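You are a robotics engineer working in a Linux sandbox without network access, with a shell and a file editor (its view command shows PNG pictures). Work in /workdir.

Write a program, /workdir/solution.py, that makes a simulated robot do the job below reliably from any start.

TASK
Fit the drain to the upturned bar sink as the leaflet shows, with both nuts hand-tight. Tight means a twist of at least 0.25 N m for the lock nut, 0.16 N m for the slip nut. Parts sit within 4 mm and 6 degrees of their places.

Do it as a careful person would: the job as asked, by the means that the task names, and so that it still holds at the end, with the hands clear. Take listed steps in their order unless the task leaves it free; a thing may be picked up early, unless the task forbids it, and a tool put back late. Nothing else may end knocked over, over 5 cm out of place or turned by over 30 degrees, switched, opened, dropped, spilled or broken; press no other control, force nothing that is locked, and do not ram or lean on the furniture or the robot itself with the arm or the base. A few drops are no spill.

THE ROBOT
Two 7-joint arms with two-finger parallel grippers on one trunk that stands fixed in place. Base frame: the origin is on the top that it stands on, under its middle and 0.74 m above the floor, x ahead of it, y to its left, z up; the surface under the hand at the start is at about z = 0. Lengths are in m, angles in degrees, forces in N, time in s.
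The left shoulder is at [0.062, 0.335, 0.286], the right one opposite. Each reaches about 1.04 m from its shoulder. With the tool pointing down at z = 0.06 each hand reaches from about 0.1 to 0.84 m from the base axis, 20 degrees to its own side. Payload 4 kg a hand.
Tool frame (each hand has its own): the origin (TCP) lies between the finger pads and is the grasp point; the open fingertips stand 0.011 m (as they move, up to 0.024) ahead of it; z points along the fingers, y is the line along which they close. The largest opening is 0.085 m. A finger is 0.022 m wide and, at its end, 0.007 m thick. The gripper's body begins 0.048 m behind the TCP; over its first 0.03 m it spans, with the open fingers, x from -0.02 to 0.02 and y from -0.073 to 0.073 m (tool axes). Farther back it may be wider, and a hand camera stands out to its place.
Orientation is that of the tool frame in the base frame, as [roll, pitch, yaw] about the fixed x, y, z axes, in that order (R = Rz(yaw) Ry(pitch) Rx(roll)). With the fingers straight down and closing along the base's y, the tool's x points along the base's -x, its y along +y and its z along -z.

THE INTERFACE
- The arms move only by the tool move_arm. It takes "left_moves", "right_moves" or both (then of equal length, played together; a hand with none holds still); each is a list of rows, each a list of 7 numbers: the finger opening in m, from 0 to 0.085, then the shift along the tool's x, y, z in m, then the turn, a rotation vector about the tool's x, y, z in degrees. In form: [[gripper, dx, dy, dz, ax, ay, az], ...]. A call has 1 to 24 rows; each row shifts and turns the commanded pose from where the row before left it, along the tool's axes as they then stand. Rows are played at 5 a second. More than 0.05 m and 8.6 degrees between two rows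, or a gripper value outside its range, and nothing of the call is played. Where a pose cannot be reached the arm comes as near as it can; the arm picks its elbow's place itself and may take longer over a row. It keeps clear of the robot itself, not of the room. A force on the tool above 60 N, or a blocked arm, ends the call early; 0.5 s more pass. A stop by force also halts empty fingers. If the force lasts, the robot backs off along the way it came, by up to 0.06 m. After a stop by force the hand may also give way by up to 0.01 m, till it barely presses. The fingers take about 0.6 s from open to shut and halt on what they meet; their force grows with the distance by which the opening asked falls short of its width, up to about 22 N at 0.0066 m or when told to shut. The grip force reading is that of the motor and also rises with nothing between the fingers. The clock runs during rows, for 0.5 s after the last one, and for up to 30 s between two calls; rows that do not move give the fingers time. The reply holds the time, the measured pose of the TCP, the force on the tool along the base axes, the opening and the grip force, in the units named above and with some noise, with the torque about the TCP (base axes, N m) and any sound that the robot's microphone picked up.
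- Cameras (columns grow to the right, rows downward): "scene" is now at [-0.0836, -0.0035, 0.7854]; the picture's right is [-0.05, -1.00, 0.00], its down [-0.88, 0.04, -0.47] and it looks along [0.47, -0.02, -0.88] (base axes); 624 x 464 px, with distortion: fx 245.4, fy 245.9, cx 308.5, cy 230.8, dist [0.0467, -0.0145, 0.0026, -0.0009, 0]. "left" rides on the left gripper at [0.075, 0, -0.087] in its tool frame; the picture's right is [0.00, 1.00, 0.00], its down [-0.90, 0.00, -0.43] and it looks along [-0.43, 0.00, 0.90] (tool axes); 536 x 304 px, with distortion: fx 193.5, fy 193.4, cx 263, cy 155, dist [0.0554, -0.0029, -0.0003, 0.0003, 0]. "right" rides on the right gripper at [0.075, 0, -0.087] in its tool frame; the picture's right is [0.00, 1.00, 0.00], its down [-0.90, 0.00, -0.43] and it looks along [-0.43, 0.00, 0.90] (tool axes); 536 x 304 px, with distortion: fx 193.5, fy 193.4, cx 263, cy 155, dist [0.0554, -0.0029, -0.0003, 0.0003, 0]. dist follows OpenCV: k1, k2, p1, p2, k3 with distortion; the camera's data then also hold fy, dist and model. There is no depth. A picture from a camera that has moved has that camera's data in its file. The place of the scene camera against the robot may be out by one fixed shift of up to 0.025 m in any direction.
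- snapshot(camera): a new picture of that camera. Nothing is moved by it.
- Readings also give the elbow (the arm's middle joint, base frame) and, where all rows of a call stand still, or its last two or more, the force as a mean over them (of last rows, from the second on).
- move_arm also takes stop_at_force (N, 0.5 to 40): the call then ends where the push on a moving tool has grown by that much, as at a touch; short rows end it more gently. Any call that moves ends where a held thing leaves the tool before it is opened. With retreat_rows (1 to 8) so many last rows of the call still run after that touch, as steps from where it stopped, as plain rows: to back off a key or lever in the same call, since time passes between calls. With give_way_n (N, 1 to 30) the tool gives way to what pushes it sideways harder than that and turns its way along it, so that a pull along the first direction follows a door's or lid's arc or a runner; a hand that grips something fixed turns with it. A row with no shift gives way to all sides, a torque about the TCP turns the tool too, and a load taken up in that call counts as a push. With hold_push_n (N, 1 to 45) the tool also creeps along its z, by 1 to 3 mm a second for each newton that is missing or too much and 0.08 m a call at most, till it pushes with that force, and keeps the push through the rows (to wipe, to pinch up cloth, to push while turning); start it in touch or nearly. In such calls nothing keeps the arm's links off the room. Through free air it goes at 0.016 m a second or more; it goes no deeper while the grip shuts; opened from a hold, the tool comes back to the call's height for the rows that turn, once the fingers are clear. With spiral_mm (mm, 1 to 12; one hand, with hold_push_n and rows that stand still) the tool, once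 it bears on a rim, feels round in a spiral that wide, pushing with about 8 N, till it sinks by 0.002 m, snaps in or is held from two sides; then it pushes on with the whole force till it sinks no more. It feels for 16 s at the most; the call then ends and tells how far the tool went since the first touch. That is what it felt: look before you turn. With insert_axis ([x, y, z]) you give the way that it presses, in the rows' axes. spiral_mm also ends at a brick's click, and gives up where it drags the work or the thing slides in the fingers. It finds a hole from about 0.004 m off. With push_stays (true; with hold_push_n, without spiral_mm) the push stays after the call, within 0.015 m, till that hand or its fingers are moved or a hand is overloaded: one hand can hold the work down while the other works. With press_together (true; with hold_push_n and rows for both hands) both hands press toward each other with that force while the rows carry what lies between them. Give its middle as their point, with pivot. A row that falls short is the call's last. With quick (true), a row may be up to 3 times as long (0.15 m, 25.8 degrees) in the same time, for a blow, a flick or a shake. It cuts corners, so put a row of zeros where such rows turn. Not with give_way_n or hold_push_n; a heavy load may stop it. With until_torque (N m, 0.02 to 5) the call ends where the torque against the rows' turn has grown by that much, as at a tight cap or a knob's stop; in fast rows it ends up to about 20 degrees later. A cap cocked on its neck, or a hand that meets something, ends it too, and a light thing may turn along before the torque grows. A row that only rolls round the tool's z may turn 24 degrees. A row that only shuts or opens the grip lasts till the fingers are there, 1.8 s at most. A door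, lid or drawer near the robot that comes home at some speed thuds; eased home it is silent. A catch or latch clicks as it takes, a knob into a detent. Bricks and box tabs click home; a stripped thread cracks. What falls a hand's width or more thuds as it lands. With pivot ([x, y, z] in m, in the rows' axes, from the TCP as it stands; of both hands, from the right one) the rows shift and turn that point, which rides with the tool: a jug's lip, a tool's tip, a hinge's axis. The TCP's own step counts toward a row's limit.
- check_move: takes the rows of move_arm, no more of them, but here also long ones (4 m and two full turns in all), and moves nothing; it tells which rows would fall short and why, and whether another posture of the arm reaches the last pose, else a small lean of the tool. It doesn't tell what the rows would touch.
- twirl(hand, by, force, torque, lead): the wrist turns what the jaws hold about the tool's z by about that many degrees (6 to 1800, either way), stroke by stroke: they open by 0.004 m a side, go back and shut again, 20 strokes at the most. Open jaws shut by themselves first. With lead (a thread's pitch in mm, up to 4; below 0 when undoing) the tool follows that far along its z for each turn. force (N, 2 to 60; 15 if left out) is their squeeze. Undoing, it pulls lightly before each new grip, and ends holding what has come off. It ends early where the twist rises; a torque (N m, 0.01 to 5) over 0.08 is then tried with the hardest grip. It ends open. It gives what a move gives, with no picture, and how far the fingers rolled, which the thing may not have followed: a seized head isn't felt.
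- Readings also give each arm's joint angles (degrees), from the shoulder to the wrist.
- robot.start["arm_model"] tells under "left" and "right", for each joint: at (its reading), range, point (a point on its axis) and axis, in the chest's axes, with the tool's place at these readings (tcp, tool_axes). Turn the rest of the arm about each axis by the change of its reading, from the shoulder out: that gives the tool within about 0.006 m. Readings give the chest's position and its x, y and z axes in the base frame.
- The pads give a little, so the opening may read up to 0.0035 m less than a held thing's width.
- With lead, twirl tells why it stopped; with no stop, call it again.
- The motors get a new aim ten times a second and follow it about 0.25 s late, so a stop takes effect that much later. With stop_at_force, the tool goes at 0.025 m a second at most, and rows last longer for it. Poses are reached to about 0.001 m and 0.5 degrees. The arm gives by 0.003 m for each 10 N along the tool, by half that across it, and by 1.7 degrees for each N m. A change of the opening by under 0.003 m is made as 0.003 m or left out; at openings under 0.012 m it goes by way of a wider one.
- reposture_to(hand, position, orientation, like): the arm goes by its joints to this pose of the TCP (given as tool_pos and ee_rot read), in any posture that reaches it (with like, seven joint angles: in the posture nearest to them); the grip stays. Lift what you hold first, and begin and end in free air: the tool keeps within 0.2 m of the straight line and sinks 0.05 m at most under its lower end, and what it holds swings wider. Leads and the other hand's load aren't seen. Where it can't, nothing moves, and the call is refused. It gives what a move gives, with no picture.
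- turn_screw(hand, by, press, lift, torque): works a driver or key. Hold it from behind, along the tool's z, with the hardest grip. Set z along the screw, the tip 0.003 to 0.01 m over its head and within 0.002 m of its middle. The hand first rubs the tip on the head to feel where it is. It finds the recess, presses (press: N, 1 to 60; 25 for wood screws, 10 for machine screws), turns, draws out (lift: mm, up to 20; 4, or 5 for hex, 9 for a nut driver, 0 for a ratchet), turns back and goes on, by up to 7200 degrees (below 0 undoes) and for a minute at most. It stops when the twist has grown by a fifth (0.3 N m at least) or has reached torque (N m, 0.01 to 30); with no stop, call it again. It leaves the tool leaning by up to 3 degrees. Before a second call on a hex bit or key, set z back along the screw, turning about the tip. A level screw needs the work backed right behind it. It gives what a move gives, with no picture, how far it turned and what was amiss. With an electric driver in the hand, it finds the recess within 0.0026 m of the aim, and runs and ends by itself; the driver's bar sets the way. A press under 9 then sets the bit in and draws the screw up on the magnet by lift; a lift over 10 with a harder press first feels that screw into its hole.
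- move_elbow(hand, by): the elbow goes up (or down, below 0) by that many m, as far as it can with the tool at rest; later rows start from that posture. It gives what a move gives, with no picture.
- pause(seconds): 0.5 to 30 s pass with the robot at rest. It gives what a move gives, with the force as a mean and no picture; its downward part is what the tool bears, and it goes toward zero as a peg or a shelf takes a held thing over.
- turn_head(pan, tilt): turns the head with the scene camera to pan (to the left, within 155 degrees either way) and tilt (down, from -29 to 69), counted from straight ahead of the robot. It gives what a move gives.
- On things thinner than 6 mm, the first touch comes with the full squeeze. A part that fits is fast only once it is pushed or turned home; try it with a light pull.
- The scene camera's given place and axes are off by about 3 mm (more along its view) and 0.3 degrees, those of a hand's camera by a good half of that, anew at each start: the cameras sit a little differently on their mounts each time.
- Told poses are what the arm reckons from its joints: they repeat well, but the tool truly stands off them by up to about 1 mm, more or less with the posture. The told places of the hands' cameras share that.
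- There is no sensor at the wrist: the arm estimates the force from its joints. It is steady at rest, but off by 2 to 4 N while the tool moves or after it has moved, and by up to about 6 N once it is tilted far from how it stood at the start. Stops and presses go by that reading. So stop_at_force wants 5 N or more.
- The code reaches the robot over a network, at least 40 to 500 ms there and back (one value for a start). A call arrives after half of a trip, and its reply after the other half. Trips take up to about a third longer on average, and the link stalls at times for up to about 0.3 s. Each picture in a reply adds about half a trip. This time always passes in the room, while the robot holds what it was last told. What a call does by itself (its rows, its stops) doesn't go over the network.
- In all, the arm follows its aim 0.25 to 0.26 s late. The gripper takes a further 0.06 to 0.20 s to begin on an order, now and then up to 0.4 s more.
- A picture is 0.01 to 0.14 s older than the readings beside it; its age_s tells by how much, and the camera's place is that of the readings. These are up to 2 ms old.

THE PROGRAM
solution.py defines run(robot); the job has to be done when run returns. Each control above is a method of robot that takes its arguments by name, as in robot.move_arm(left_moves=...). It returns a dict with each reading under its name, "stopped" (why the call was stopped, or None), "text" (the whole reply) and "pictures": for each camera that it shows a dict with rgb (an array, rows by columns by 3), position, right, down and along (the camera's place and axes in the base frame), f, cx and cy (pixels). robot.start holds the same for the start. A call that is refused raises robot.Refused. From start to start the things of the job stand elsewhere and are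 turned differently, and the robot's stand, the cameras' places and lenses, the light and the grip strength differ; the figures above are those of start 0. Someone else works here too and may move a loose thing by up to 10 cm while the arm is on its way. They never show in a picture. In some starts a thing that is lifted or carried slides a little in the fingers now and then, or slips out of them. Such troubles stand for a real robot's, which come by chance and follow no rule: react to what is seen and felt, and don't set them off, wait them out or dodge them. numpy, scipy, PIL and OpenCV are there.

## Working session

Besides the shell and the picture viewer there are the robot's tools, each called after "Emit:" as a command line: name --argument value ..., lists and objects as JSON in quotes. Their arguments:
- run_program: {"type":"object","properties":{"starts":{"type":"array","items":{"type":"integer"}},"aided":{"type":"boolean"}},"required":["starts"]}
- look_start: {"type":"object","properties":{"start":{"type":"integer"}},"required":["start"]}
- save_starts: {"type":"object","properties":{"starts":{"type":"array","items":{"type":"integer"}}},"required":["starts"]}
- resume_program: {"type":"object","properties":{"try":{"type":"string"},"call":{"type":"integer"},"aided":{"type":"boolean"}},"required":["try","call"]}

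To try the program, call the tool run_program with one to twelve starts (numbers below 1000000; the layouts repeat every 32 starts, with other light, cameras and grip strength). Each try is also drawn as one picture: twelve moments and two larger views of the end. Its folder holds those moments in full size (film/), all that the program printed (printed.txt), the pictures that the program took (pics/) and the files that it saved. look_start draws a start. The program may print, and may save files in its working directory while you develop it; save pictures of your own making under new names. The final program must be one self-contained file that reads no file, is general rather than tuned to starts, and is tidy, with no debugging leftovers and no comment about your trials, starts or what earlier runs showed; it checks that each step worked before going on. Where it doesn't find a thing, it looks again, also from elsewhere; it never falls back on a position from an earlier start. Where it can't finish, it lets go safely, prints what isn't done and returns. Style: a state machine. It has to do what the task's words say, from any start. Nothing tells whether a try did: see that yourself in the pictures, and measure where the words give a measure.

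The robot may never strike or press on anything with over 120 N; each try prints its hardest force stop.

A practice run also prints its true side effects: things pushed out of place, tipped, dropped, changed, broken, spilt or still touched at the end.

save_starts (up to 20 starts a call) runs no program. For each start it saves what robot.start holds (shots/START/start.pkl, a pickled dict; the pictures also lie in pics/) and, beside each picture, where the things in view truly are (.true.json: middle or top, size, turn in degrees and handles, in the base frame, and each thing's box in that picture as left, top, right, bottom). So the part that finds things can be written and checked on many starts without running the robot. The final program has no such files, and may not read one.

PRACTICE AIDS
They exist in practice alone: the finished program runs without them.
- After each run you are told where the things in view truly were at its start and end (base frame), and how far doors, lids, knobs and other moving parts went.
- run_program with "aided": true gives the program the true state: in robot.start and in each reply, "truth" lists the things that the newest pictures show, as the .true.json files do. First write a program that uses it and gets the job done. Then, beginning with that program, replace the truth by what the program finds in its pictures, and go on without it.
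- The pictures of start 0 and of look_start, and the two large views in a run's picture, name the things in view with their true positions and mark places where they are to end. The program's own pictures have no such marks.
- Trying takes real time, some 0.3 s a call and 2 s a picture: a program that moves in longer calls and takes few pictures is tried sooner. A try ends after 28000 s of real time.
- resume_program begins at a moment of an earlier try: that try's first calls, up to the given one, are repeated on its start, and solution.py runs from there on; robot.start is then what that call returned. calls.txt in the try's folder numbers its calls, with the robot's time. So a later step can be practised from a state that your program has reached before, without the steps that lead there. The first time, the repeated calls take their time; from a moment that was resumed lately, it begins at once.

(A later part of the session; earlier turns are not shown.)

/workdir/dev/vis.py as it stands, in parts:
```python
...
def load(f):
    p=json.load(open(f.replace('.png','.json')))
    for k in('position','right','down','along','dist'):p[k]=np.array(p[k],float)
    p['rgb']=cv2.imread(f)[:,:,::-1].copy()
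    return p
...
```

```bash
cd /workdir && cat dev/ds.py dev/lib0.py dev/mont.py dev/t.py; cat solution.py; ls runs; head -c 3000 dev/lay.txt
```

```text
import sys,glob,json,re,os,time,cv2,numpy as np
sys.path.insert(0,'/workdir/dev')
from mont import mont
src=''.join(open(f).read() for f in sorted(glob.glob('/workdir/src/[a-z]_*.py')))
exec(compile(src,'sol','exec'))
A0=np.column_stack([[0,1,0],[-0.9026,0,-0.4307],[-0.4307,0,0.9026]])
NAMES={p.name:p for p in PARTS}; NAMES['flanged tailpiece']=TAILPIECE
def pic(f,opening=0.085,mount=np.zeros(6)):
    d=json.load(open(f.replace('.png','.json'))); d['rgb']=cv2.imread(f)[:,:,::-1].copy()
    hand=None
    if 'scene' not in f:
        R=np.column_stack([d[k] for k in('right','down','along')])@A0.T
        hand=Pose(np.array(d['position'])-R@CAMERA,R)
    p=Picture(d,mount,hand,opening); p.bgr=d['rgb'][:,:,::-1].copy(); p.f=f
    return p
def truth(k):
    T={}
    for c in('scene','left','right'):
        for t in json.load(open('/workdir/shots/%d/pics/000_%s.true.json'%(k%32,c)))['things']: T[t['name']]=t
    return T
def draw(p,items,s=4,half=60,centre=None,mask=True):
    im=cv2.resize(p.bgr,None,fx=s,fy=s,interpolation=cv2.INTER_CUBIC)
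    if mask:
        for c in cv2.findContours(cv2.resize((p.cover==0).astype(np.uint8),None,fx=s,fy=s,interpolation=0),cv2.RETR_LIST,cv2.CHAIN_APPROX_NONE)[0]: cv2.polylines(im,[c],True,(255,255,0),1)
    U=[]
    for o,pose in items:
        uv,n=p.trace(o,pose);U.append(uv)
        for a,b in zip((uv+.5)*s-.5,n):
            cv2.circle(im,tuple(int(v*16) for v in a),14,(0,255,0),-1,cv2.LINE_AA,4)
    if centre is None:
        U=np.vstack(U);centre=(U.min(0)+U.max(0))/2
    if half is None: return im
    return cv2.getRectSubPix(im,(int(2*half*s),int(2*half*s)),tuple(float(v) for v in np.array(centre)*s))
import numpy as np, os, sys, pickle
from scipy.spatial.transform import Rotation as Rot
def down(yaw): # tool x heading = yaw
    return Rot.from_euler('xyz',[180,0,yaw],degrees=True).as_matrix()
class Bot:
    def __init__(s,robot):
        s.r=robot; s.last=robot.start
        s.g={h:min(0.085,s.last[h+'_opening']) for h in('left','right')}
    def pose(s,h):
        return np.array(s.last[h+'_tool_pos']),Rot.from_euler('xyz',s.last[h+'_ee_rot'],degrees=True).as_matrix()
    def call(s,name,**k):
        r=getattr(s.r,name)(**k)
        if 'left_tool_pos' in r: s.last=r
        ex=[l for l in r['text'].split('\n') if not l.startswith(('clock','left_','right_','chest','head pan','taken','left joints','right joints'))]
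        if ex: print('   >>',name,ex)
        return r
    def rows(s,h,p,R,g,step=0.04,ang=8,n=1):
        p0,R0=s.pose(h)
        rv=Rot.from_matrix(R0.T@R).as_rotvec()
        n=max(n,int(np.ceil(max(np.linalg.norm(p-p0)/step,np.degrees(np.linalg.norm(rv))/ang))))
        out=[];Rc=R0
        for i in range(n):
            out.append([g,*(Rc.T@(p-p0)/n),*np.degrees(rv/n)])
            Rc=Rc@Rot.from_rotvec(rv/n).as_matrix()
        return [[float(v) for v in r] for r in out]
    def go(s,h,p,R=None,g=None,step=0.04,ang=8,n=1,**k):
        if R is None:R=s.pose(h)[1]
        if g is None:g=s.g[h]
        s.g[h]=g
        rows=s.rows(h,np.array(p,float),R,g,step,ang,n)
        for i in range(0,len(rows),24):
            r=s.call('move_arm',**{h+'_moves':rows[i:i+24]},**k)
            if r['stopped']:break
        s.show(h,'go %s'%np.round(p,4))
        return r
    def show(s,h,tag):
        r=s.last
        print(tag,h[0],r[h+'_tool_pos'],r[h+'_ee_rot'],'F',r[h+'_wrist_force'],'M',r[h+'_moment'],'o',r[h+'_opening'],r[h+'_grasp_force'],'t',r['clock'],r['stopped'] or '')
    def grip(s,h,g):
        s.g[h]=g
        r=s.call('move_arm',**{h+'_moves':[[g,0,0,0,0,0,0]]}); s.show(h,'grip %.3f'%g); return r
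    def snap(s,c,*names):
        r=s.call('snapshot',camera=c)
        for t in r.get('truth',[]):
            if any(n in t['name'] for n in names): print('   truth',t['name'],t['centre'],t['yaw'],t['tilt'],t['foot_top_z'])
        return r
    def cam_to(s,h,target,dist,R,**k):
        al=R@np.array([-0.4307,0,0.9025]); c=np.array(target)-dist*al
        return s.go(h,c-R@np.array([0.075,0,-0.087]),R,**k)

tilt=lambda a,yaw=180: down(yaw)@Rot.from_euler('y',a,degrees=True).as_matrix()
SH={'left':np.array([0.062,0.335,0.286]),'right':np.array([0.062,-0.335,0.286])}
def tip(o): return np.interp(o,[0,.02,.034,.044,.058,.07,.085],[.024,.0243,.0232,.0222,.0195,.0165,.011])
def azim(h,p): d=p-SH[h]; return np.degrees(np.arctan2(d[1],d[0]))
def reach(h,p,yaw=None):
    yaw=azim(h,p) if yaw is None else yaw
    for a in range(0,50,2):
        R=tilt(-a,yaw)
        if np.linalg.norm(p-0.3095*R[:,2]-SH[h])>0.262: return R,a
def turn_to(b,h,p,yaw,g=None):
    # turn the way joint 7 allows
    p0,R0=b.pose(h); y0=np.degrees(np.arctan2(R0[1,0],R0[0,0]))
    w=lambda a:(a+180)%360-180
    j=b.last[h+'_joint angles'][6]*(1 if h=='right' else -1)
    d=w(yaw-azim(h,p))-j+w(azim(h,p)-azim(h,p0)); d=w(yaw-y0)+360*round((d-w(yaw-y0))/360)
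    n=int(abs(d)//120)+1
    for i in range(1,n+1): r=b.go(h,p0+(p-p0)*i/n,down(y0+d*i/n),g=g)
    return r
def joints(b,h): print('   q',b.last[h+'_joint angles'],b.last[h+'_elbow'])
def pick(b,h,n,c,w,ztip,og):
    R,a=reach(h,np.array([c[0],c[1],ztip+0.02])); ar=np.radians(a)
    p=np.array([c[0],c[1],ztip+0.011*np.sin(ar)])-tip(w)*R[:,2]
    print('pick',n,'tilt',a)
    turn_to(b,h,np.array([*(p-0.26*R[:,2])[:2],0.3]),azim(h,p),g=og); joints(b,h)
    b.go(h,p-0.08*R[:,2],R); b.snap(h,n)
    b.go(h,p,R,step=0.01); joints(b,h)
    b.grip(h,0.0); b.snap(h,n)
    p,R=b.pose(h)
    b.go(h,p+[0,0,0.03],R,step=0.015); b.snap(h,n)
    b.go(h,p+[0,0,0.27],R); b.snap(h,n);joints(b,h)
    return R,a,R.T@(np.array([c[0],c[1],0])-p)
S=np.array([0.36,-0.03,0])
def where(b,n):
    for cam in ('scene','right','left'):
        for t in b.call('snapshot',camera=cam)['truth']:
            if t['name']==n: return np.array(t['centre'])
def fetch(b,h,n,w,ztip,og,zfoot=0.22,yaw=None):
    for k in range(4):
        c=where(b,n)
        R,a,off=pick(b,h,n,c,w,ztip,og)
        if b.last[h+'_opening']<0.01: continue
        r=b.go(h,S+[0,0,max(0.24,zfoot)]-R@off,R);joints(b,h)
        if b.last[h+'_opening']<0.01: continue
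        r=b.go(h,S+[0,0,zfoot]-R@off,R,step=0.01);b.snap(h,n)
        if b.last[h+'_opening']<0.01: continue
        return R,off
    raise SystemExit
def side_pose(ax,phi,zc,th=45,hc=0.002,up=True):
    # lowest pad corner at height zc, hc from the axis toward the lean
    R=tilt(th,phi+180) if up else tilt(-th,phi)
    C=np.array([ax[0]+hc*np.cos(np.radians(phi)),ax[1]+hc*np.sin(np.radians(phi)),zc])
    return C-R@np.array([-0.011 if up else 0.011,0,0.0195]),R
def arc_rows(b,h,poses,g):
    p0,R0=b.pose(h);rows=[]
    for p,R in poses:
        rows.append([g,*(R0.T@(p-p0)),*Rot.from_matrix(R0.T@R).as_rotvec(degrees=True)]);p0,R0=p,R
    return [[float(v) for v in r] for r in rows]
def arc(b,h,ax,a0,a1,z0,z1,g,step=7,**k):
    n=int(np.ceil(abs(a1-a0)/step))
    P=[side_pose(ax,a0+(a1-a0)*i/n,z0+(z1-z0)*i/n) for i in range(1,n+1)]
    b.g[h]=g
    r=b.call('move_arm',**{h+'_moves':arc_rows(b,h,P,g)},**k)
    p,R=b.pose(h); F=np.array(r[h+'_wrist_force']);M=np.array(r[h+'_moment'])+np.cross(p-[ax[0],ax[1],p[2]],F)
    b.show(h,'arc %d Mz %.2f err %s'%(a1,M[2],np.round((p-P[-1][0])*1000,1)))
    return r
import sys,cv2,numpy as np
def mont(files,out,cols=3,scale=1.0,labels=None):
    ims=[cv2.imread(f) if isinstance(f,str) else f for f in files]
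    ims=[cv2.resize(i,None,fx=scale,fy=scale,interpolation=cv2.INTER_CUBIC if scale>1 else cv2.INTER_AREA) for i in ims]
    h=max(i.shape[0] for i in ims);w=max(i.shape[1] for i in ims)
    rows=(len(ims)+cols-1)//cols
    M=np.zeros((rows*h,cols*w,3),np.uint8)
    for k,i in enumerate(ims):
        r,c=divmod(k,cols);M[r*h:r*h+i.shape[0],c*w:c*w+i.shape[1]]=i
        lab=labels[k] if labels else (files[k][-28:] if isinstance(files[k],str) else str(k))
        cv2.putText(M,lab,(c*w+3,r*h+12),0,0.4,(0,255,255),1)
    cv2.imwrite(out,M)
if __name__=='__main__':
    mont(sys.argv[4:],sys.argv[1],int(sys.argv[2]),float(sys.argv[3]))
import sys;sys.path.insert(0,'dev')
from vis import *;from mont import mont
ims=[plane(load('runs/019_start0/pics/%s_right.png'%n),[0,0,z],[1,0,0],[0,0,-1],0.3,0.0012,0.05) for n,z in(('044',0.25),('046',0.65))]
mont(ims+['runs/019_start0/pics/044_right.png'],'dev/m.png',3,1,['z.25','z.65','raw'])
import numpy as np, os, sys, pickle
from scipy.spatial.transform import Rotation as Rot
def down(yaw): # tool x heading = yaw
    return Rot.from_euler('xyz',[180,0,yaw],degrees=True).as_matrix()
class Bot:
    def __init__(s,robot):
        s.r=robot; s.last=robot.start
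        s.g={h:min(0.085,s.last[h+'_opening']) for h in('left','right')}
    def pose(s,h):
        return np.array(s.last[h+'_tool_pos']),Rot.from_euler('xyz',s.last[h+'_ee_rot'],degrees=True).as_matrix()
    def call(s,name,**k):
        r=getattr(s.r,name)(**k)
        if 'left_tool_pos' in r: s.last=r
        ex=[l for l in r['text'].split('\n') if not l.startswith(('clock','left_','right_','chest','head pan','taken','left joints','right joints'))]
        if ex: print('   >>',name,ex)
        return r
    def rows(s,h,p,R,g,step=0.04,ang=8,n=1):
        p0,R0=s.pose(h)
        rv=Rot.from_matrix(R0.T@R).as_rotvec()
        n=max(n,int(np.ceil(max(np.linalg.norm(p-p0)/step,np.degrees(np.linalg.norm(rv))/ang))))
        out=[];Rc=R0
        for i in range(n):
            out.append([g,*(Rc.T@(p-p0)/n),*np.degrees(rv/n)])
            Rc=Rc@Rot.from_rotvec(rv/n).as_matrix()
        return [[float(v) for v in r] for r in out]
    def go(s,h,p,R=None,g=None,step=0.04,ang=8,n=1,**k):
        if R is None:R=s.pose(h)[1]
        if g is None:g=s.g[h]
        s.g[h]=g
        rows=s.rows(h,np.array(p,float),R,g,step,ang,n)
        for i in range(0,len(rows),24):
            r=s.call('move_arm',**{h+'_moves':rows[i:i+24]},**k)
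            if r['stopped']:break
        s.show(h,'go %s'%np.round(p,4))
        return r
    def show(s,h,tag):
        r=s.last
        print(tag,h[0],r[h+'_tool_pos'],r[h+'_ee_rot'],'F',r[h+'_wrist_force'],'M',r[h+'_moment'],'o',r[h+'_opening'],r[h+'_grasp_force'],'t',r['clock'],r['stopped'] or '')
    def grip(s,h,g):
        s.g[h]=g
        r=s.call('move_arm',**{h+'_moves':[[g,0,0,0,0,0,0]]}); s.show(h,'grip %.3f'%g); return r
    def snap(s,c,*names):
        r=s.call('snapshot',camera=c)
        for t in r.get('truth',[]):
            if any(n in t['name'] for n in names): print('   truth',t['name'],t['centre'],t['yaw'],t['tilt'],t['foot_top_z'])
        return r
    def cam_to(s,h,target,dist,R,**k):
        al=R@np.array([-0.4307,0,0.9025]); c=np.array(target)-dist*al
        return s.go(h,c-R@np.array([0.075,0,-0.087]),R,**k)

tilt=lambda a,yaw=180: down(yaw)@Rot.from_euler('y',a,degrees=True).as_matrix()
SH={'left':np.array([0.062,0.335,0.286]),'right':np.array([0.062,-0.335,0.286])}
def tip(o): return np.interp(o,[0,.02,.034,.044,.058,.07,.085],[.024,.0243,.0232,.0222,.0195,.0165,.011])
def azim(h,p): d=p-SH[h]; return np.degrees(np.arctan2(d[1],d[0]))
def reach(h,p,yaw=None):
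    yaw=azim(h,p) if yaw is None else yaw
    for a in range(0,50,2):
        R=tilt(-a,yaw)
        if np.linalg.norm(p-0.3095*R[:,2]-SH[h])>0.262: return R,a
def turn_to(b,h,p,yaw,g=None):
    # turn the way joint 7 allows
    p0,R0=b.pose(h); y0=np.degrees(np.arctan2(R0[1,0],R0[0,0]))
    w=lambda a:(a+180)%360-180
    j=b.last[h+'_joint angles'][6]*(1 if h=='right' else -1)
    d=w(yaw-azim(h,p))-j+w(azim(h,p)-azim(h,p0)); d=w(yaw-y0)+360*round((d-w(yaw-y0))/360)
    n=int(abs(d)//120)+1
    for i in range(1,n+1): r=b.go(h,p0+(p-p0)*i/n,down(y0+d*i/n),g=g)
    return r
def joints(b,h): print('   q',b.last[h+'_joint angles'],b.last[h+'_elbow'])
def pick(b,h,n,c,w,ztip,og):
    R,a=reach(h,np.array([c[0],c[1],ztip+0.02])); ar=np.radians(a)
    p=np.array([c[0],c[1],ztip+0.011*np.sin(ar)])-tip(w)*R[:,2]
    print('pick',n,'tilt',a)
    turn_to(b,h,np.array([*(p-0.26*R[:,2])[:2],0.3]),azim(h,p),g=og); joints(b,h)
    b.go(h,p-0.08*R[:,2],R); b.snap(h,n)
    b.go(h,p,R,step=0.01); joints(b,h)
    b.grip(h,0.0); b.snap(h,n)
    p,R=b.pose(h)
    b.go(h,p+[0,0,0.03],R,step=0.015); b.snap(h,n)
    b.go(h,p+[0,0,0.27],R); b.snap(h,n);joints(b,h)
    return R,a,R.T@(np.array([c[0],c[1],0])-p)
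S=np.array([0.36,-0.03,0])
def where(b,n):
    for cam in ('scene','right','left'):
        for t in b.call('snapshot',camera=cam)['truth']:
            if t['name']==n: return np.array(t['centre'])
def fetch(b,h,n,w,ztip,og,zfoot=0.22,yaw=None):
    for k in range(4):
        c=where(b,n)
        R,a,off=pick(b,h,n,c,w,ztip,og)
        if b.last[h+'_opening']<0.01: continue
        r=b.go(h,S+[0,0,max(0.24,zfoot)]-R@off,R);joints(b,h)
        if b.last[h+'_opening']<0.01: continue
        r=b.go(h,S+[0,0,zfoot]-R@off,R,step=0.01);b.snap(h,n)
        if b.last[h+'_opening']<0.01: continue
        return R,off
    raise SystemExit
def side_pose(ax,phi,zc,th=45,hc=0.002,up=True):
    # lowest pad corner at height zc, hc from the axis toward the lean
    R=tilt(th,phi+180) if up else tilt(-th,phi)
    C=np.array([ax[0]+hc*np.cos(np.radians(phi)),ax[1]+hc*np.sin(np.radians(phi)),zc])
    return C-R@np.array([-0.011 if up else 0.011,0,0.0195]),R
def arc_rows(b,h,poses,g):
    p0,R0=b.pose(h);rows=[]
    for p,R in poses:
        rows.append([g,*(R0.T@(p-p0)),*Rot.from_matrix(R0.T@R).as_rotvec(degrees=True)]);p0,R0=p,R
    return [[float(v) for v in r] for r in rows]
def arc(b,h,ax,a0,a1,z0,z1,g,step=7,**k):
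    n=int(np.ceil(abs(a1-a0)/step))
    P=[side_pose(ax,a0+(a1-a0)*i/n,z0+(z1-z0)*i/n) for i in range(1,n+1)]
    b.g[h]=g
    r=b.call('move_arm',**{h+'_moves':arc_rows(b,h,P,g)},**k)
    p,R=b.pose(h); F=np.array(r[h+'_wrist_force']);M=np.array(r[h+'_moment'])+np.cross(p-[ax[0],ax[1],p[2]],F)
    b.show(h,'arc %d Mz %.2f err %s'%(a1,M[2],np.round((p-P[-1][0])*1000,1)))
    return r
def run(robot):
    b=Bot(robot);h='left'
    joints(b,h)
    # drift of the commanded pose
    for k in range(3):
        b.call('move_arm',left_moves=[[0.085,0,0.04,0,0,0,0]]*3);b.call('move_arm',left_moves=[[0.085,0,-0.04,0,0,0,0]]*3);b.show(h,'back')
    for k in range(3):
        b.call('move_arm',left_moves=[[0.085,0,0,0,0,0,0]]);b.show(h,'still')
    for k in range(4):
        b.call('move_arm',left_moves=[[0.085,0.0005,0,0,0,0,0]]);b.show(h,'half mm')
    p,R=b.pose(h)
    turn_to(b,h,np.array([0.33,0.2,0.36]),-27);joints(b,h)
    b.call('move_elbow',hand=h,by=0.3);b.show(h,'elbow');joints(b,h)
    h='right';joints(b,h)
    turn_to(b,h,np.array([0.33,-0.335,0.36]),0);joints(b,h)
    b.call('move_elbow',hand=h,by=0.3);b.show(h,'elbow');joints(b,h)
    def arcto(a0,a1,r,z,rel0=0,rel1=0,lean=0):
        n=int(max(abs(a1-a0),abs(a1+rel1-a0-rel0))/6)+1
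        P=[(np.array([SH[h][0]+r*np.cos(np.radians(a)),SH[h][1]+r*np.sin(np.radians(a)),z]),tilt(lean,a+e)) for a,e in zip(np.linspace(a0,a1,n+1)[1:],np.linspace(rel0,rel1,n+1)[1:])]
        b.call('move_arm',**{h+'_moves':arc_rows(b,h,P,0.085)});b.show(h,'arc');joints(b,h)
    arcto(0,60,0.268,0.36);arcto(60,60,0.268,0.36,0,100);arcto(60,0,0.268,0.36,100,100);arcto(0,0,0.268,0.36,100,0);arcto(0,0,0.268,0.36,0,-100);arcto(0,0,0.268,0.36,-100,0)
    b.go(h,[0.36,-0.335,0.15],down(0));joints(b,h)
    b.go(h,[0.36,-0.335,0.15],down(90));joints(b,h)
    b.go(h,[0.36,-0.335,0.15],tilt(-20,90));joints(b,h)
    b.go(h,[0.36,-0.335,0.36],down(0));joints(b,h)
    b.call('move_elbow',hand=h,by=0.3);b.show(h,'elbow');joints(b,h)
    # trunk from the side
    b.go(h,[0.2,-0.25,0.4],tilt(0,40));b.go(h,[0.03,-0.22,0.42],tilt(45,90));b.snap(h);joints(b,h)
    b.go(h,[0.03,-0.2,0.55],tilt(90,90));b.snap(h);joints(b,h)
002_start1
004_start0
005_start0
006_start0
007_start0
008_start13
009_start13
010_start13
011_start1
011_start11
011_start13
011_start15
011_start2
011_start5
012_start13
013_start13
014_start13
015_start13
016_start13
017_start13
018_start13
019_start0
-- 0 [0.4592, 0.0228, 0.367] [0.2949, -0.2343, 0.4366] [-2.7, 61.7] [-0.0836 -0.0035  0.7854] [-0.0001, 0.0001, 0.2859]
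    bar sink             [0.36, -0.03, 0.097] [0.3, 0.3, 0.193] -90.0 0 [0.0, 0.193]
    drain leaflet        [0.484, 0.365, 0.133] [0.42, 0.193, 0.265] -87.0 0 [0.0, 0.265]
    flanged tailpiece    [0.102, -0.212, 0.038] [0.044, 0.044, 0.076] -66.0 0 [0.0, 0.076]
    friction ring        [0.262, 0.237, 0.019] [0.108, 0.108, 0.002] -98.0 0 [0.018, 0.02]
    lock nut             [0.64, -0.148, 0.005] [0.058, 0.058, 0.009] 97.0 0 [0.0, 0.009]
    lock shell           [0.301, -0.322, 0.021] [0.107, 0.107, 0.042] -14.0 0 [0.0, 0.042]
    rubber gasket        [0.282, 0.372, 0.02] [0.108, 0.108, 0.003] -98.0 0 [0.018, 0.021]
    slip nut             [0.559, -0.33, 0.008] [0.058, 0.058, 0.015] 98.0 0 [0.0, 0.015]
    tailpiece washer     [0.188, -0.421, 0.006] [0.044, 0.044, 0.012] -9.0 0 [0.0, 0.012]
-- 1 [0.4601, -0.0266, 0.4202] [0.3937, -0.3745, 0.3395] [6.9, 68.7] [-0.0953  0.0079  0.7768] [0.0, -0.0, 0.2857]
    bar sink             [0.36, -0.03, 0.097] [0.3, 0.3, 0.193] -90.0 0 [0.0, 0.193]
    flanged tailpiece    [0.147, -0.325, 0.038] [0.044, 0.044, 0.076] 84.0 0 [0.0, 0.076]
    friction ring        [0.356, 0.228, 0.019] [0.108, 0.108, 0.002] -66.0 0 [0.018, 0.02]
    lock nut             [0.535, -0.333, 0.005] [0.058, 0.058, 0.009] -54.0 0 [0.0, 0.009]
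    lock shell           [0.411, -0.294, 0.021] [0.107, 0.107, 0.042] -179.0 0 [0.0, 0.042]
    rubber gasket        [0.301, 0.352, 0.02] [0.108, 0.108, 0.003] -66.0 0 [0.018, 0.021]
    sink clip carton     [0.68, -0.51, 0.04] [0.14, 0.1, 0.08] -97.0 0 [0.0, 0.08]
    slip nut             [0.226, -0.254, 0.008] [0.058, 0.058, 0.015] 29.0 0 [0.0, 0.015]
-- 2 [0.4599, -0.0154, 0.4011] [0.4615, -0.5676, 0.331] [-5.7, 65.4] [-0.0897 -0.0069  0.7807] [-0.0, 0.0001, 0.2857]
    bar sink             [0.36, -0.03, 0.097] [0.3, 0.3, 0.193] -90.0 0 [0.0, 0.193]
    flanged tailpiece    [0.278, -0.488, 0.038] [0.044, 0.044, 0.076] 59.0 0 [0.0, 0.076]
    friction ring        [0.268, 0.221, 0.019] [0.108, 0.108, 0.002] -86.0 0 [0.018, 0.02]
    lock nut             [0.446, -0.503, 0.005] [0.058, 0.058, 0.009] 171.0 0 [0.0, 0.009]
    lock shell           [0.049, -0.149, 0.021] [0.107, 0.107, 0.042] 179.0 0 [0.0, 0.042]
    rubber gasket        [0.258, 0.357, 0.02] [0.108, 0.108, 0.003] -86.0 0 [0.018, 0.021]
    sink clip carton     [0.68, -0.51, 0.04] [0.14, 0.1, 0.08] -97.0 0 [0.0, 0.08]
    slip nut             [0.281, -0.26, 0.008] [0.058, 0.058, 0.015] 101.0 0 [0.0, 0.015]
    tailpiece washer     [0.466, -0.374, 0.006] [0.044, 0.044, 0.012] -70.0 0 [0.0, 0.012]
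-- 3 [0.4589, -0.0302, 0.4272] [0.0622, -0.6771, 0.3962] [-31.1, 62.9] [-0.0962 -0.0385  0.7837] [-0.0, 0.0001, 0.2859]
    bar sink             [0.36, -0.23, 0.097] [0.3, 0.3, 0.193] -90.0 0 [0.0, 0.193]
    drain leaflet        [0.545, 0.183, 0.133] [0.42, 0.193, 0.265] -94.0 0 [0.0, 0.265]
    flanged tailpiece    [0.416
```

View /workdir/start0/pics/000_scene.png

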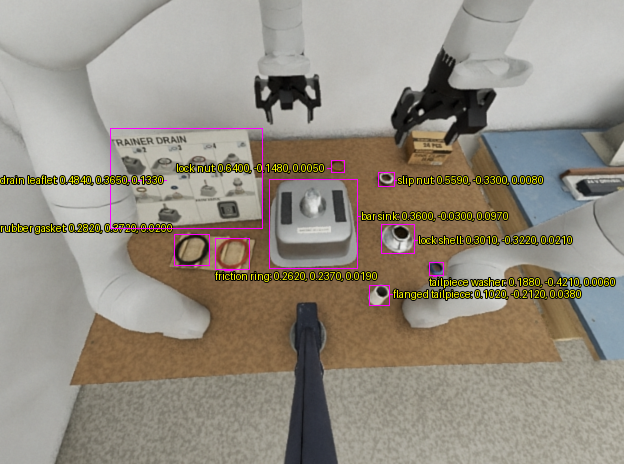

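```bash
cd /workdir && python3 - <<'E'
import pickle
d=pickle.load(open('shots/7/start.pkl','rb'))
print([k for k in d]); print(d['arm_model']['right']['range'], d['arm_model']['right']['point']); print(d['text'][:200])
E
grep -h "twirl\|>>" runs/01[2-8]*/printed.txt | cut -c1-330 | sort | uniq -c | sort -rn | head -24; cat runs/018_start13/calls.txt | tail -5; ls runs/018_start13
```

```text
['stopped', 'text', 'clock', 'left_tool_pos', 'left_ee_rot', 'left_wrist_force', 'left_moment', 'left_opening', 'left_grasp_force', 'left_joint angles', 'left_elbow', 'right_tool_pos', 'right_ee_rot', 'right_wrist_force', 'right_moment', 'right_opening', 'right_grasp_force', 'right_joint angles', 'right_elbow', 'chest position', 'chest axes', 'head pan, tilt', 'pictures', 'arm_model']
[[-175.0, 175.0], [-126.0, 126.0], [-175.0, 175.0], [2.0, 145.0], [-175.0, 175.0], [-117.0, 117.0], [-175.0, 175.0]] [[0.06, -0.33, -0.1283], [0.0653, -0.3308, 0.0], [0.0589, -0.4177, 0.1916], [0.0429, -0.4986, 0.3853], [0.2176, -0.3929, 0.4273], [0.308, -0.3416, 0.4476], [0.3078, -0.3415, 0.2802]]
clock: 0.0
left_tool_pos: [0.46, 0.0006, 0.3906]
left_ee_rot: [-180.0, 0.0, -180.0]
left_wrist_force: [0.0, 0.0, 0.0]
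left_moment: [0.0, 0.0, 0.0]
left_opening: 0.0851
left_grasp_force: 0.1
left_joint
      3    >> twirl ['fingers rolled: 500.0', 'strokes: 4']
      1 twirl r [0.3601, -0.0292, 0.1947] [-179.4, 0.8, -71.0] F [0.8, 0.4, 0.4] M [-0.08, 0.04, 0.07] o 0.071 0.1 t 258.2 
      1 twirl r [0.3599, -0.0289, 0.1983] [179.9, 1.0, -111.5] F [-0.8, 1.6, 0.3] M [-0.29, -0.12, 0.04] o 0.0718 0.0 t 210.9 
      1 twirl r [0.3598, -0.0294, 0.2003] [179.4, 0.4, -151.7] F [-0.9, -0.1, 0.4] M [-0.04, -0.13, -0.07] o 0.0729 0.0 t 163.2 
      1 twirl r [0.3596, -0.0305, 0.1926] [179.3, 0.4, -151.1] F [-1.2, 0.2, -0.2] M [-0.11, -0.14, 0.04] o 0.071 0.0 t 303.8 
      1 twirl r [0.3596, -0.0301, 0.1925] [-179.8, 0.5, -83.9] F [-0.8, 1.3, 1.1] M [-0.17, -0.15, -0.16] o 0.0722 0.1 t 330.7 the twist at the wrist rose to the torque asked for
      1 twirl r [0.3595, -0.03, 0.1927] [-179.8, 0.5, -98.1] F [-0.1, 0.6, 1.5] M [-0.04, 0.02, -0.08] o 0.0725 0.0 t 342.6 the twist at the wrist rose to the torque asked for
      1    >> twirl ['fingers rolled: 500.0', 'strokes: 6']
      1    >> twirl ['fingers rolled: 141.0', 'strokes: 3', 'stopped: the twist at the wrist rose to the torque asked for']
      1    >> twirl ['fingers rolled: 1.0', 'strokes: 2', 'stopped: the twist at the wrist rose to the torque asked for']
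      1    >> move_arm ["stopped in row 6 (right hand): the force on the tool changed by as much as was asked; the commanded pose now lies on the row's line, as far along as the tool got"]
      1    >> move_arm ["stopped in row 17 (right hand): the force on the tool changed by as much as was asked; the commanded pose now lies on the row's line, as far along as the tool got"]
      1    >> move_arm ["stopped in row 11 (right hand): the force on the tool changed by as much as was asked; the commanded pose now lies on the row's line, as far along as the tool got"]
      1    >> check_move ['right hand would fall short: row 23 (row 23: joint 5, 6 at its end (1 is at the shoulder); short by 0.002 m and 4.0 degrees; another posture of the arm reaches the last pose)']
      1    >> check_move ['right hand would fall short: row 13, 14, 15, 16, 17, 18, 19, 20, 21, 22, 23 (row 13: the arm would meet the other arm; short by 0.001 m and 5.0 degrees; another posture of the arm reaches the last pose)']
308 616.2 s snapshot
309 617.2 s move_arm
310 617.3 s snapshot
311 619.4 s move_arm
312 619.5 s snapshot
calls.txt
film
film.png
pics
printed.txt
solution.py
```

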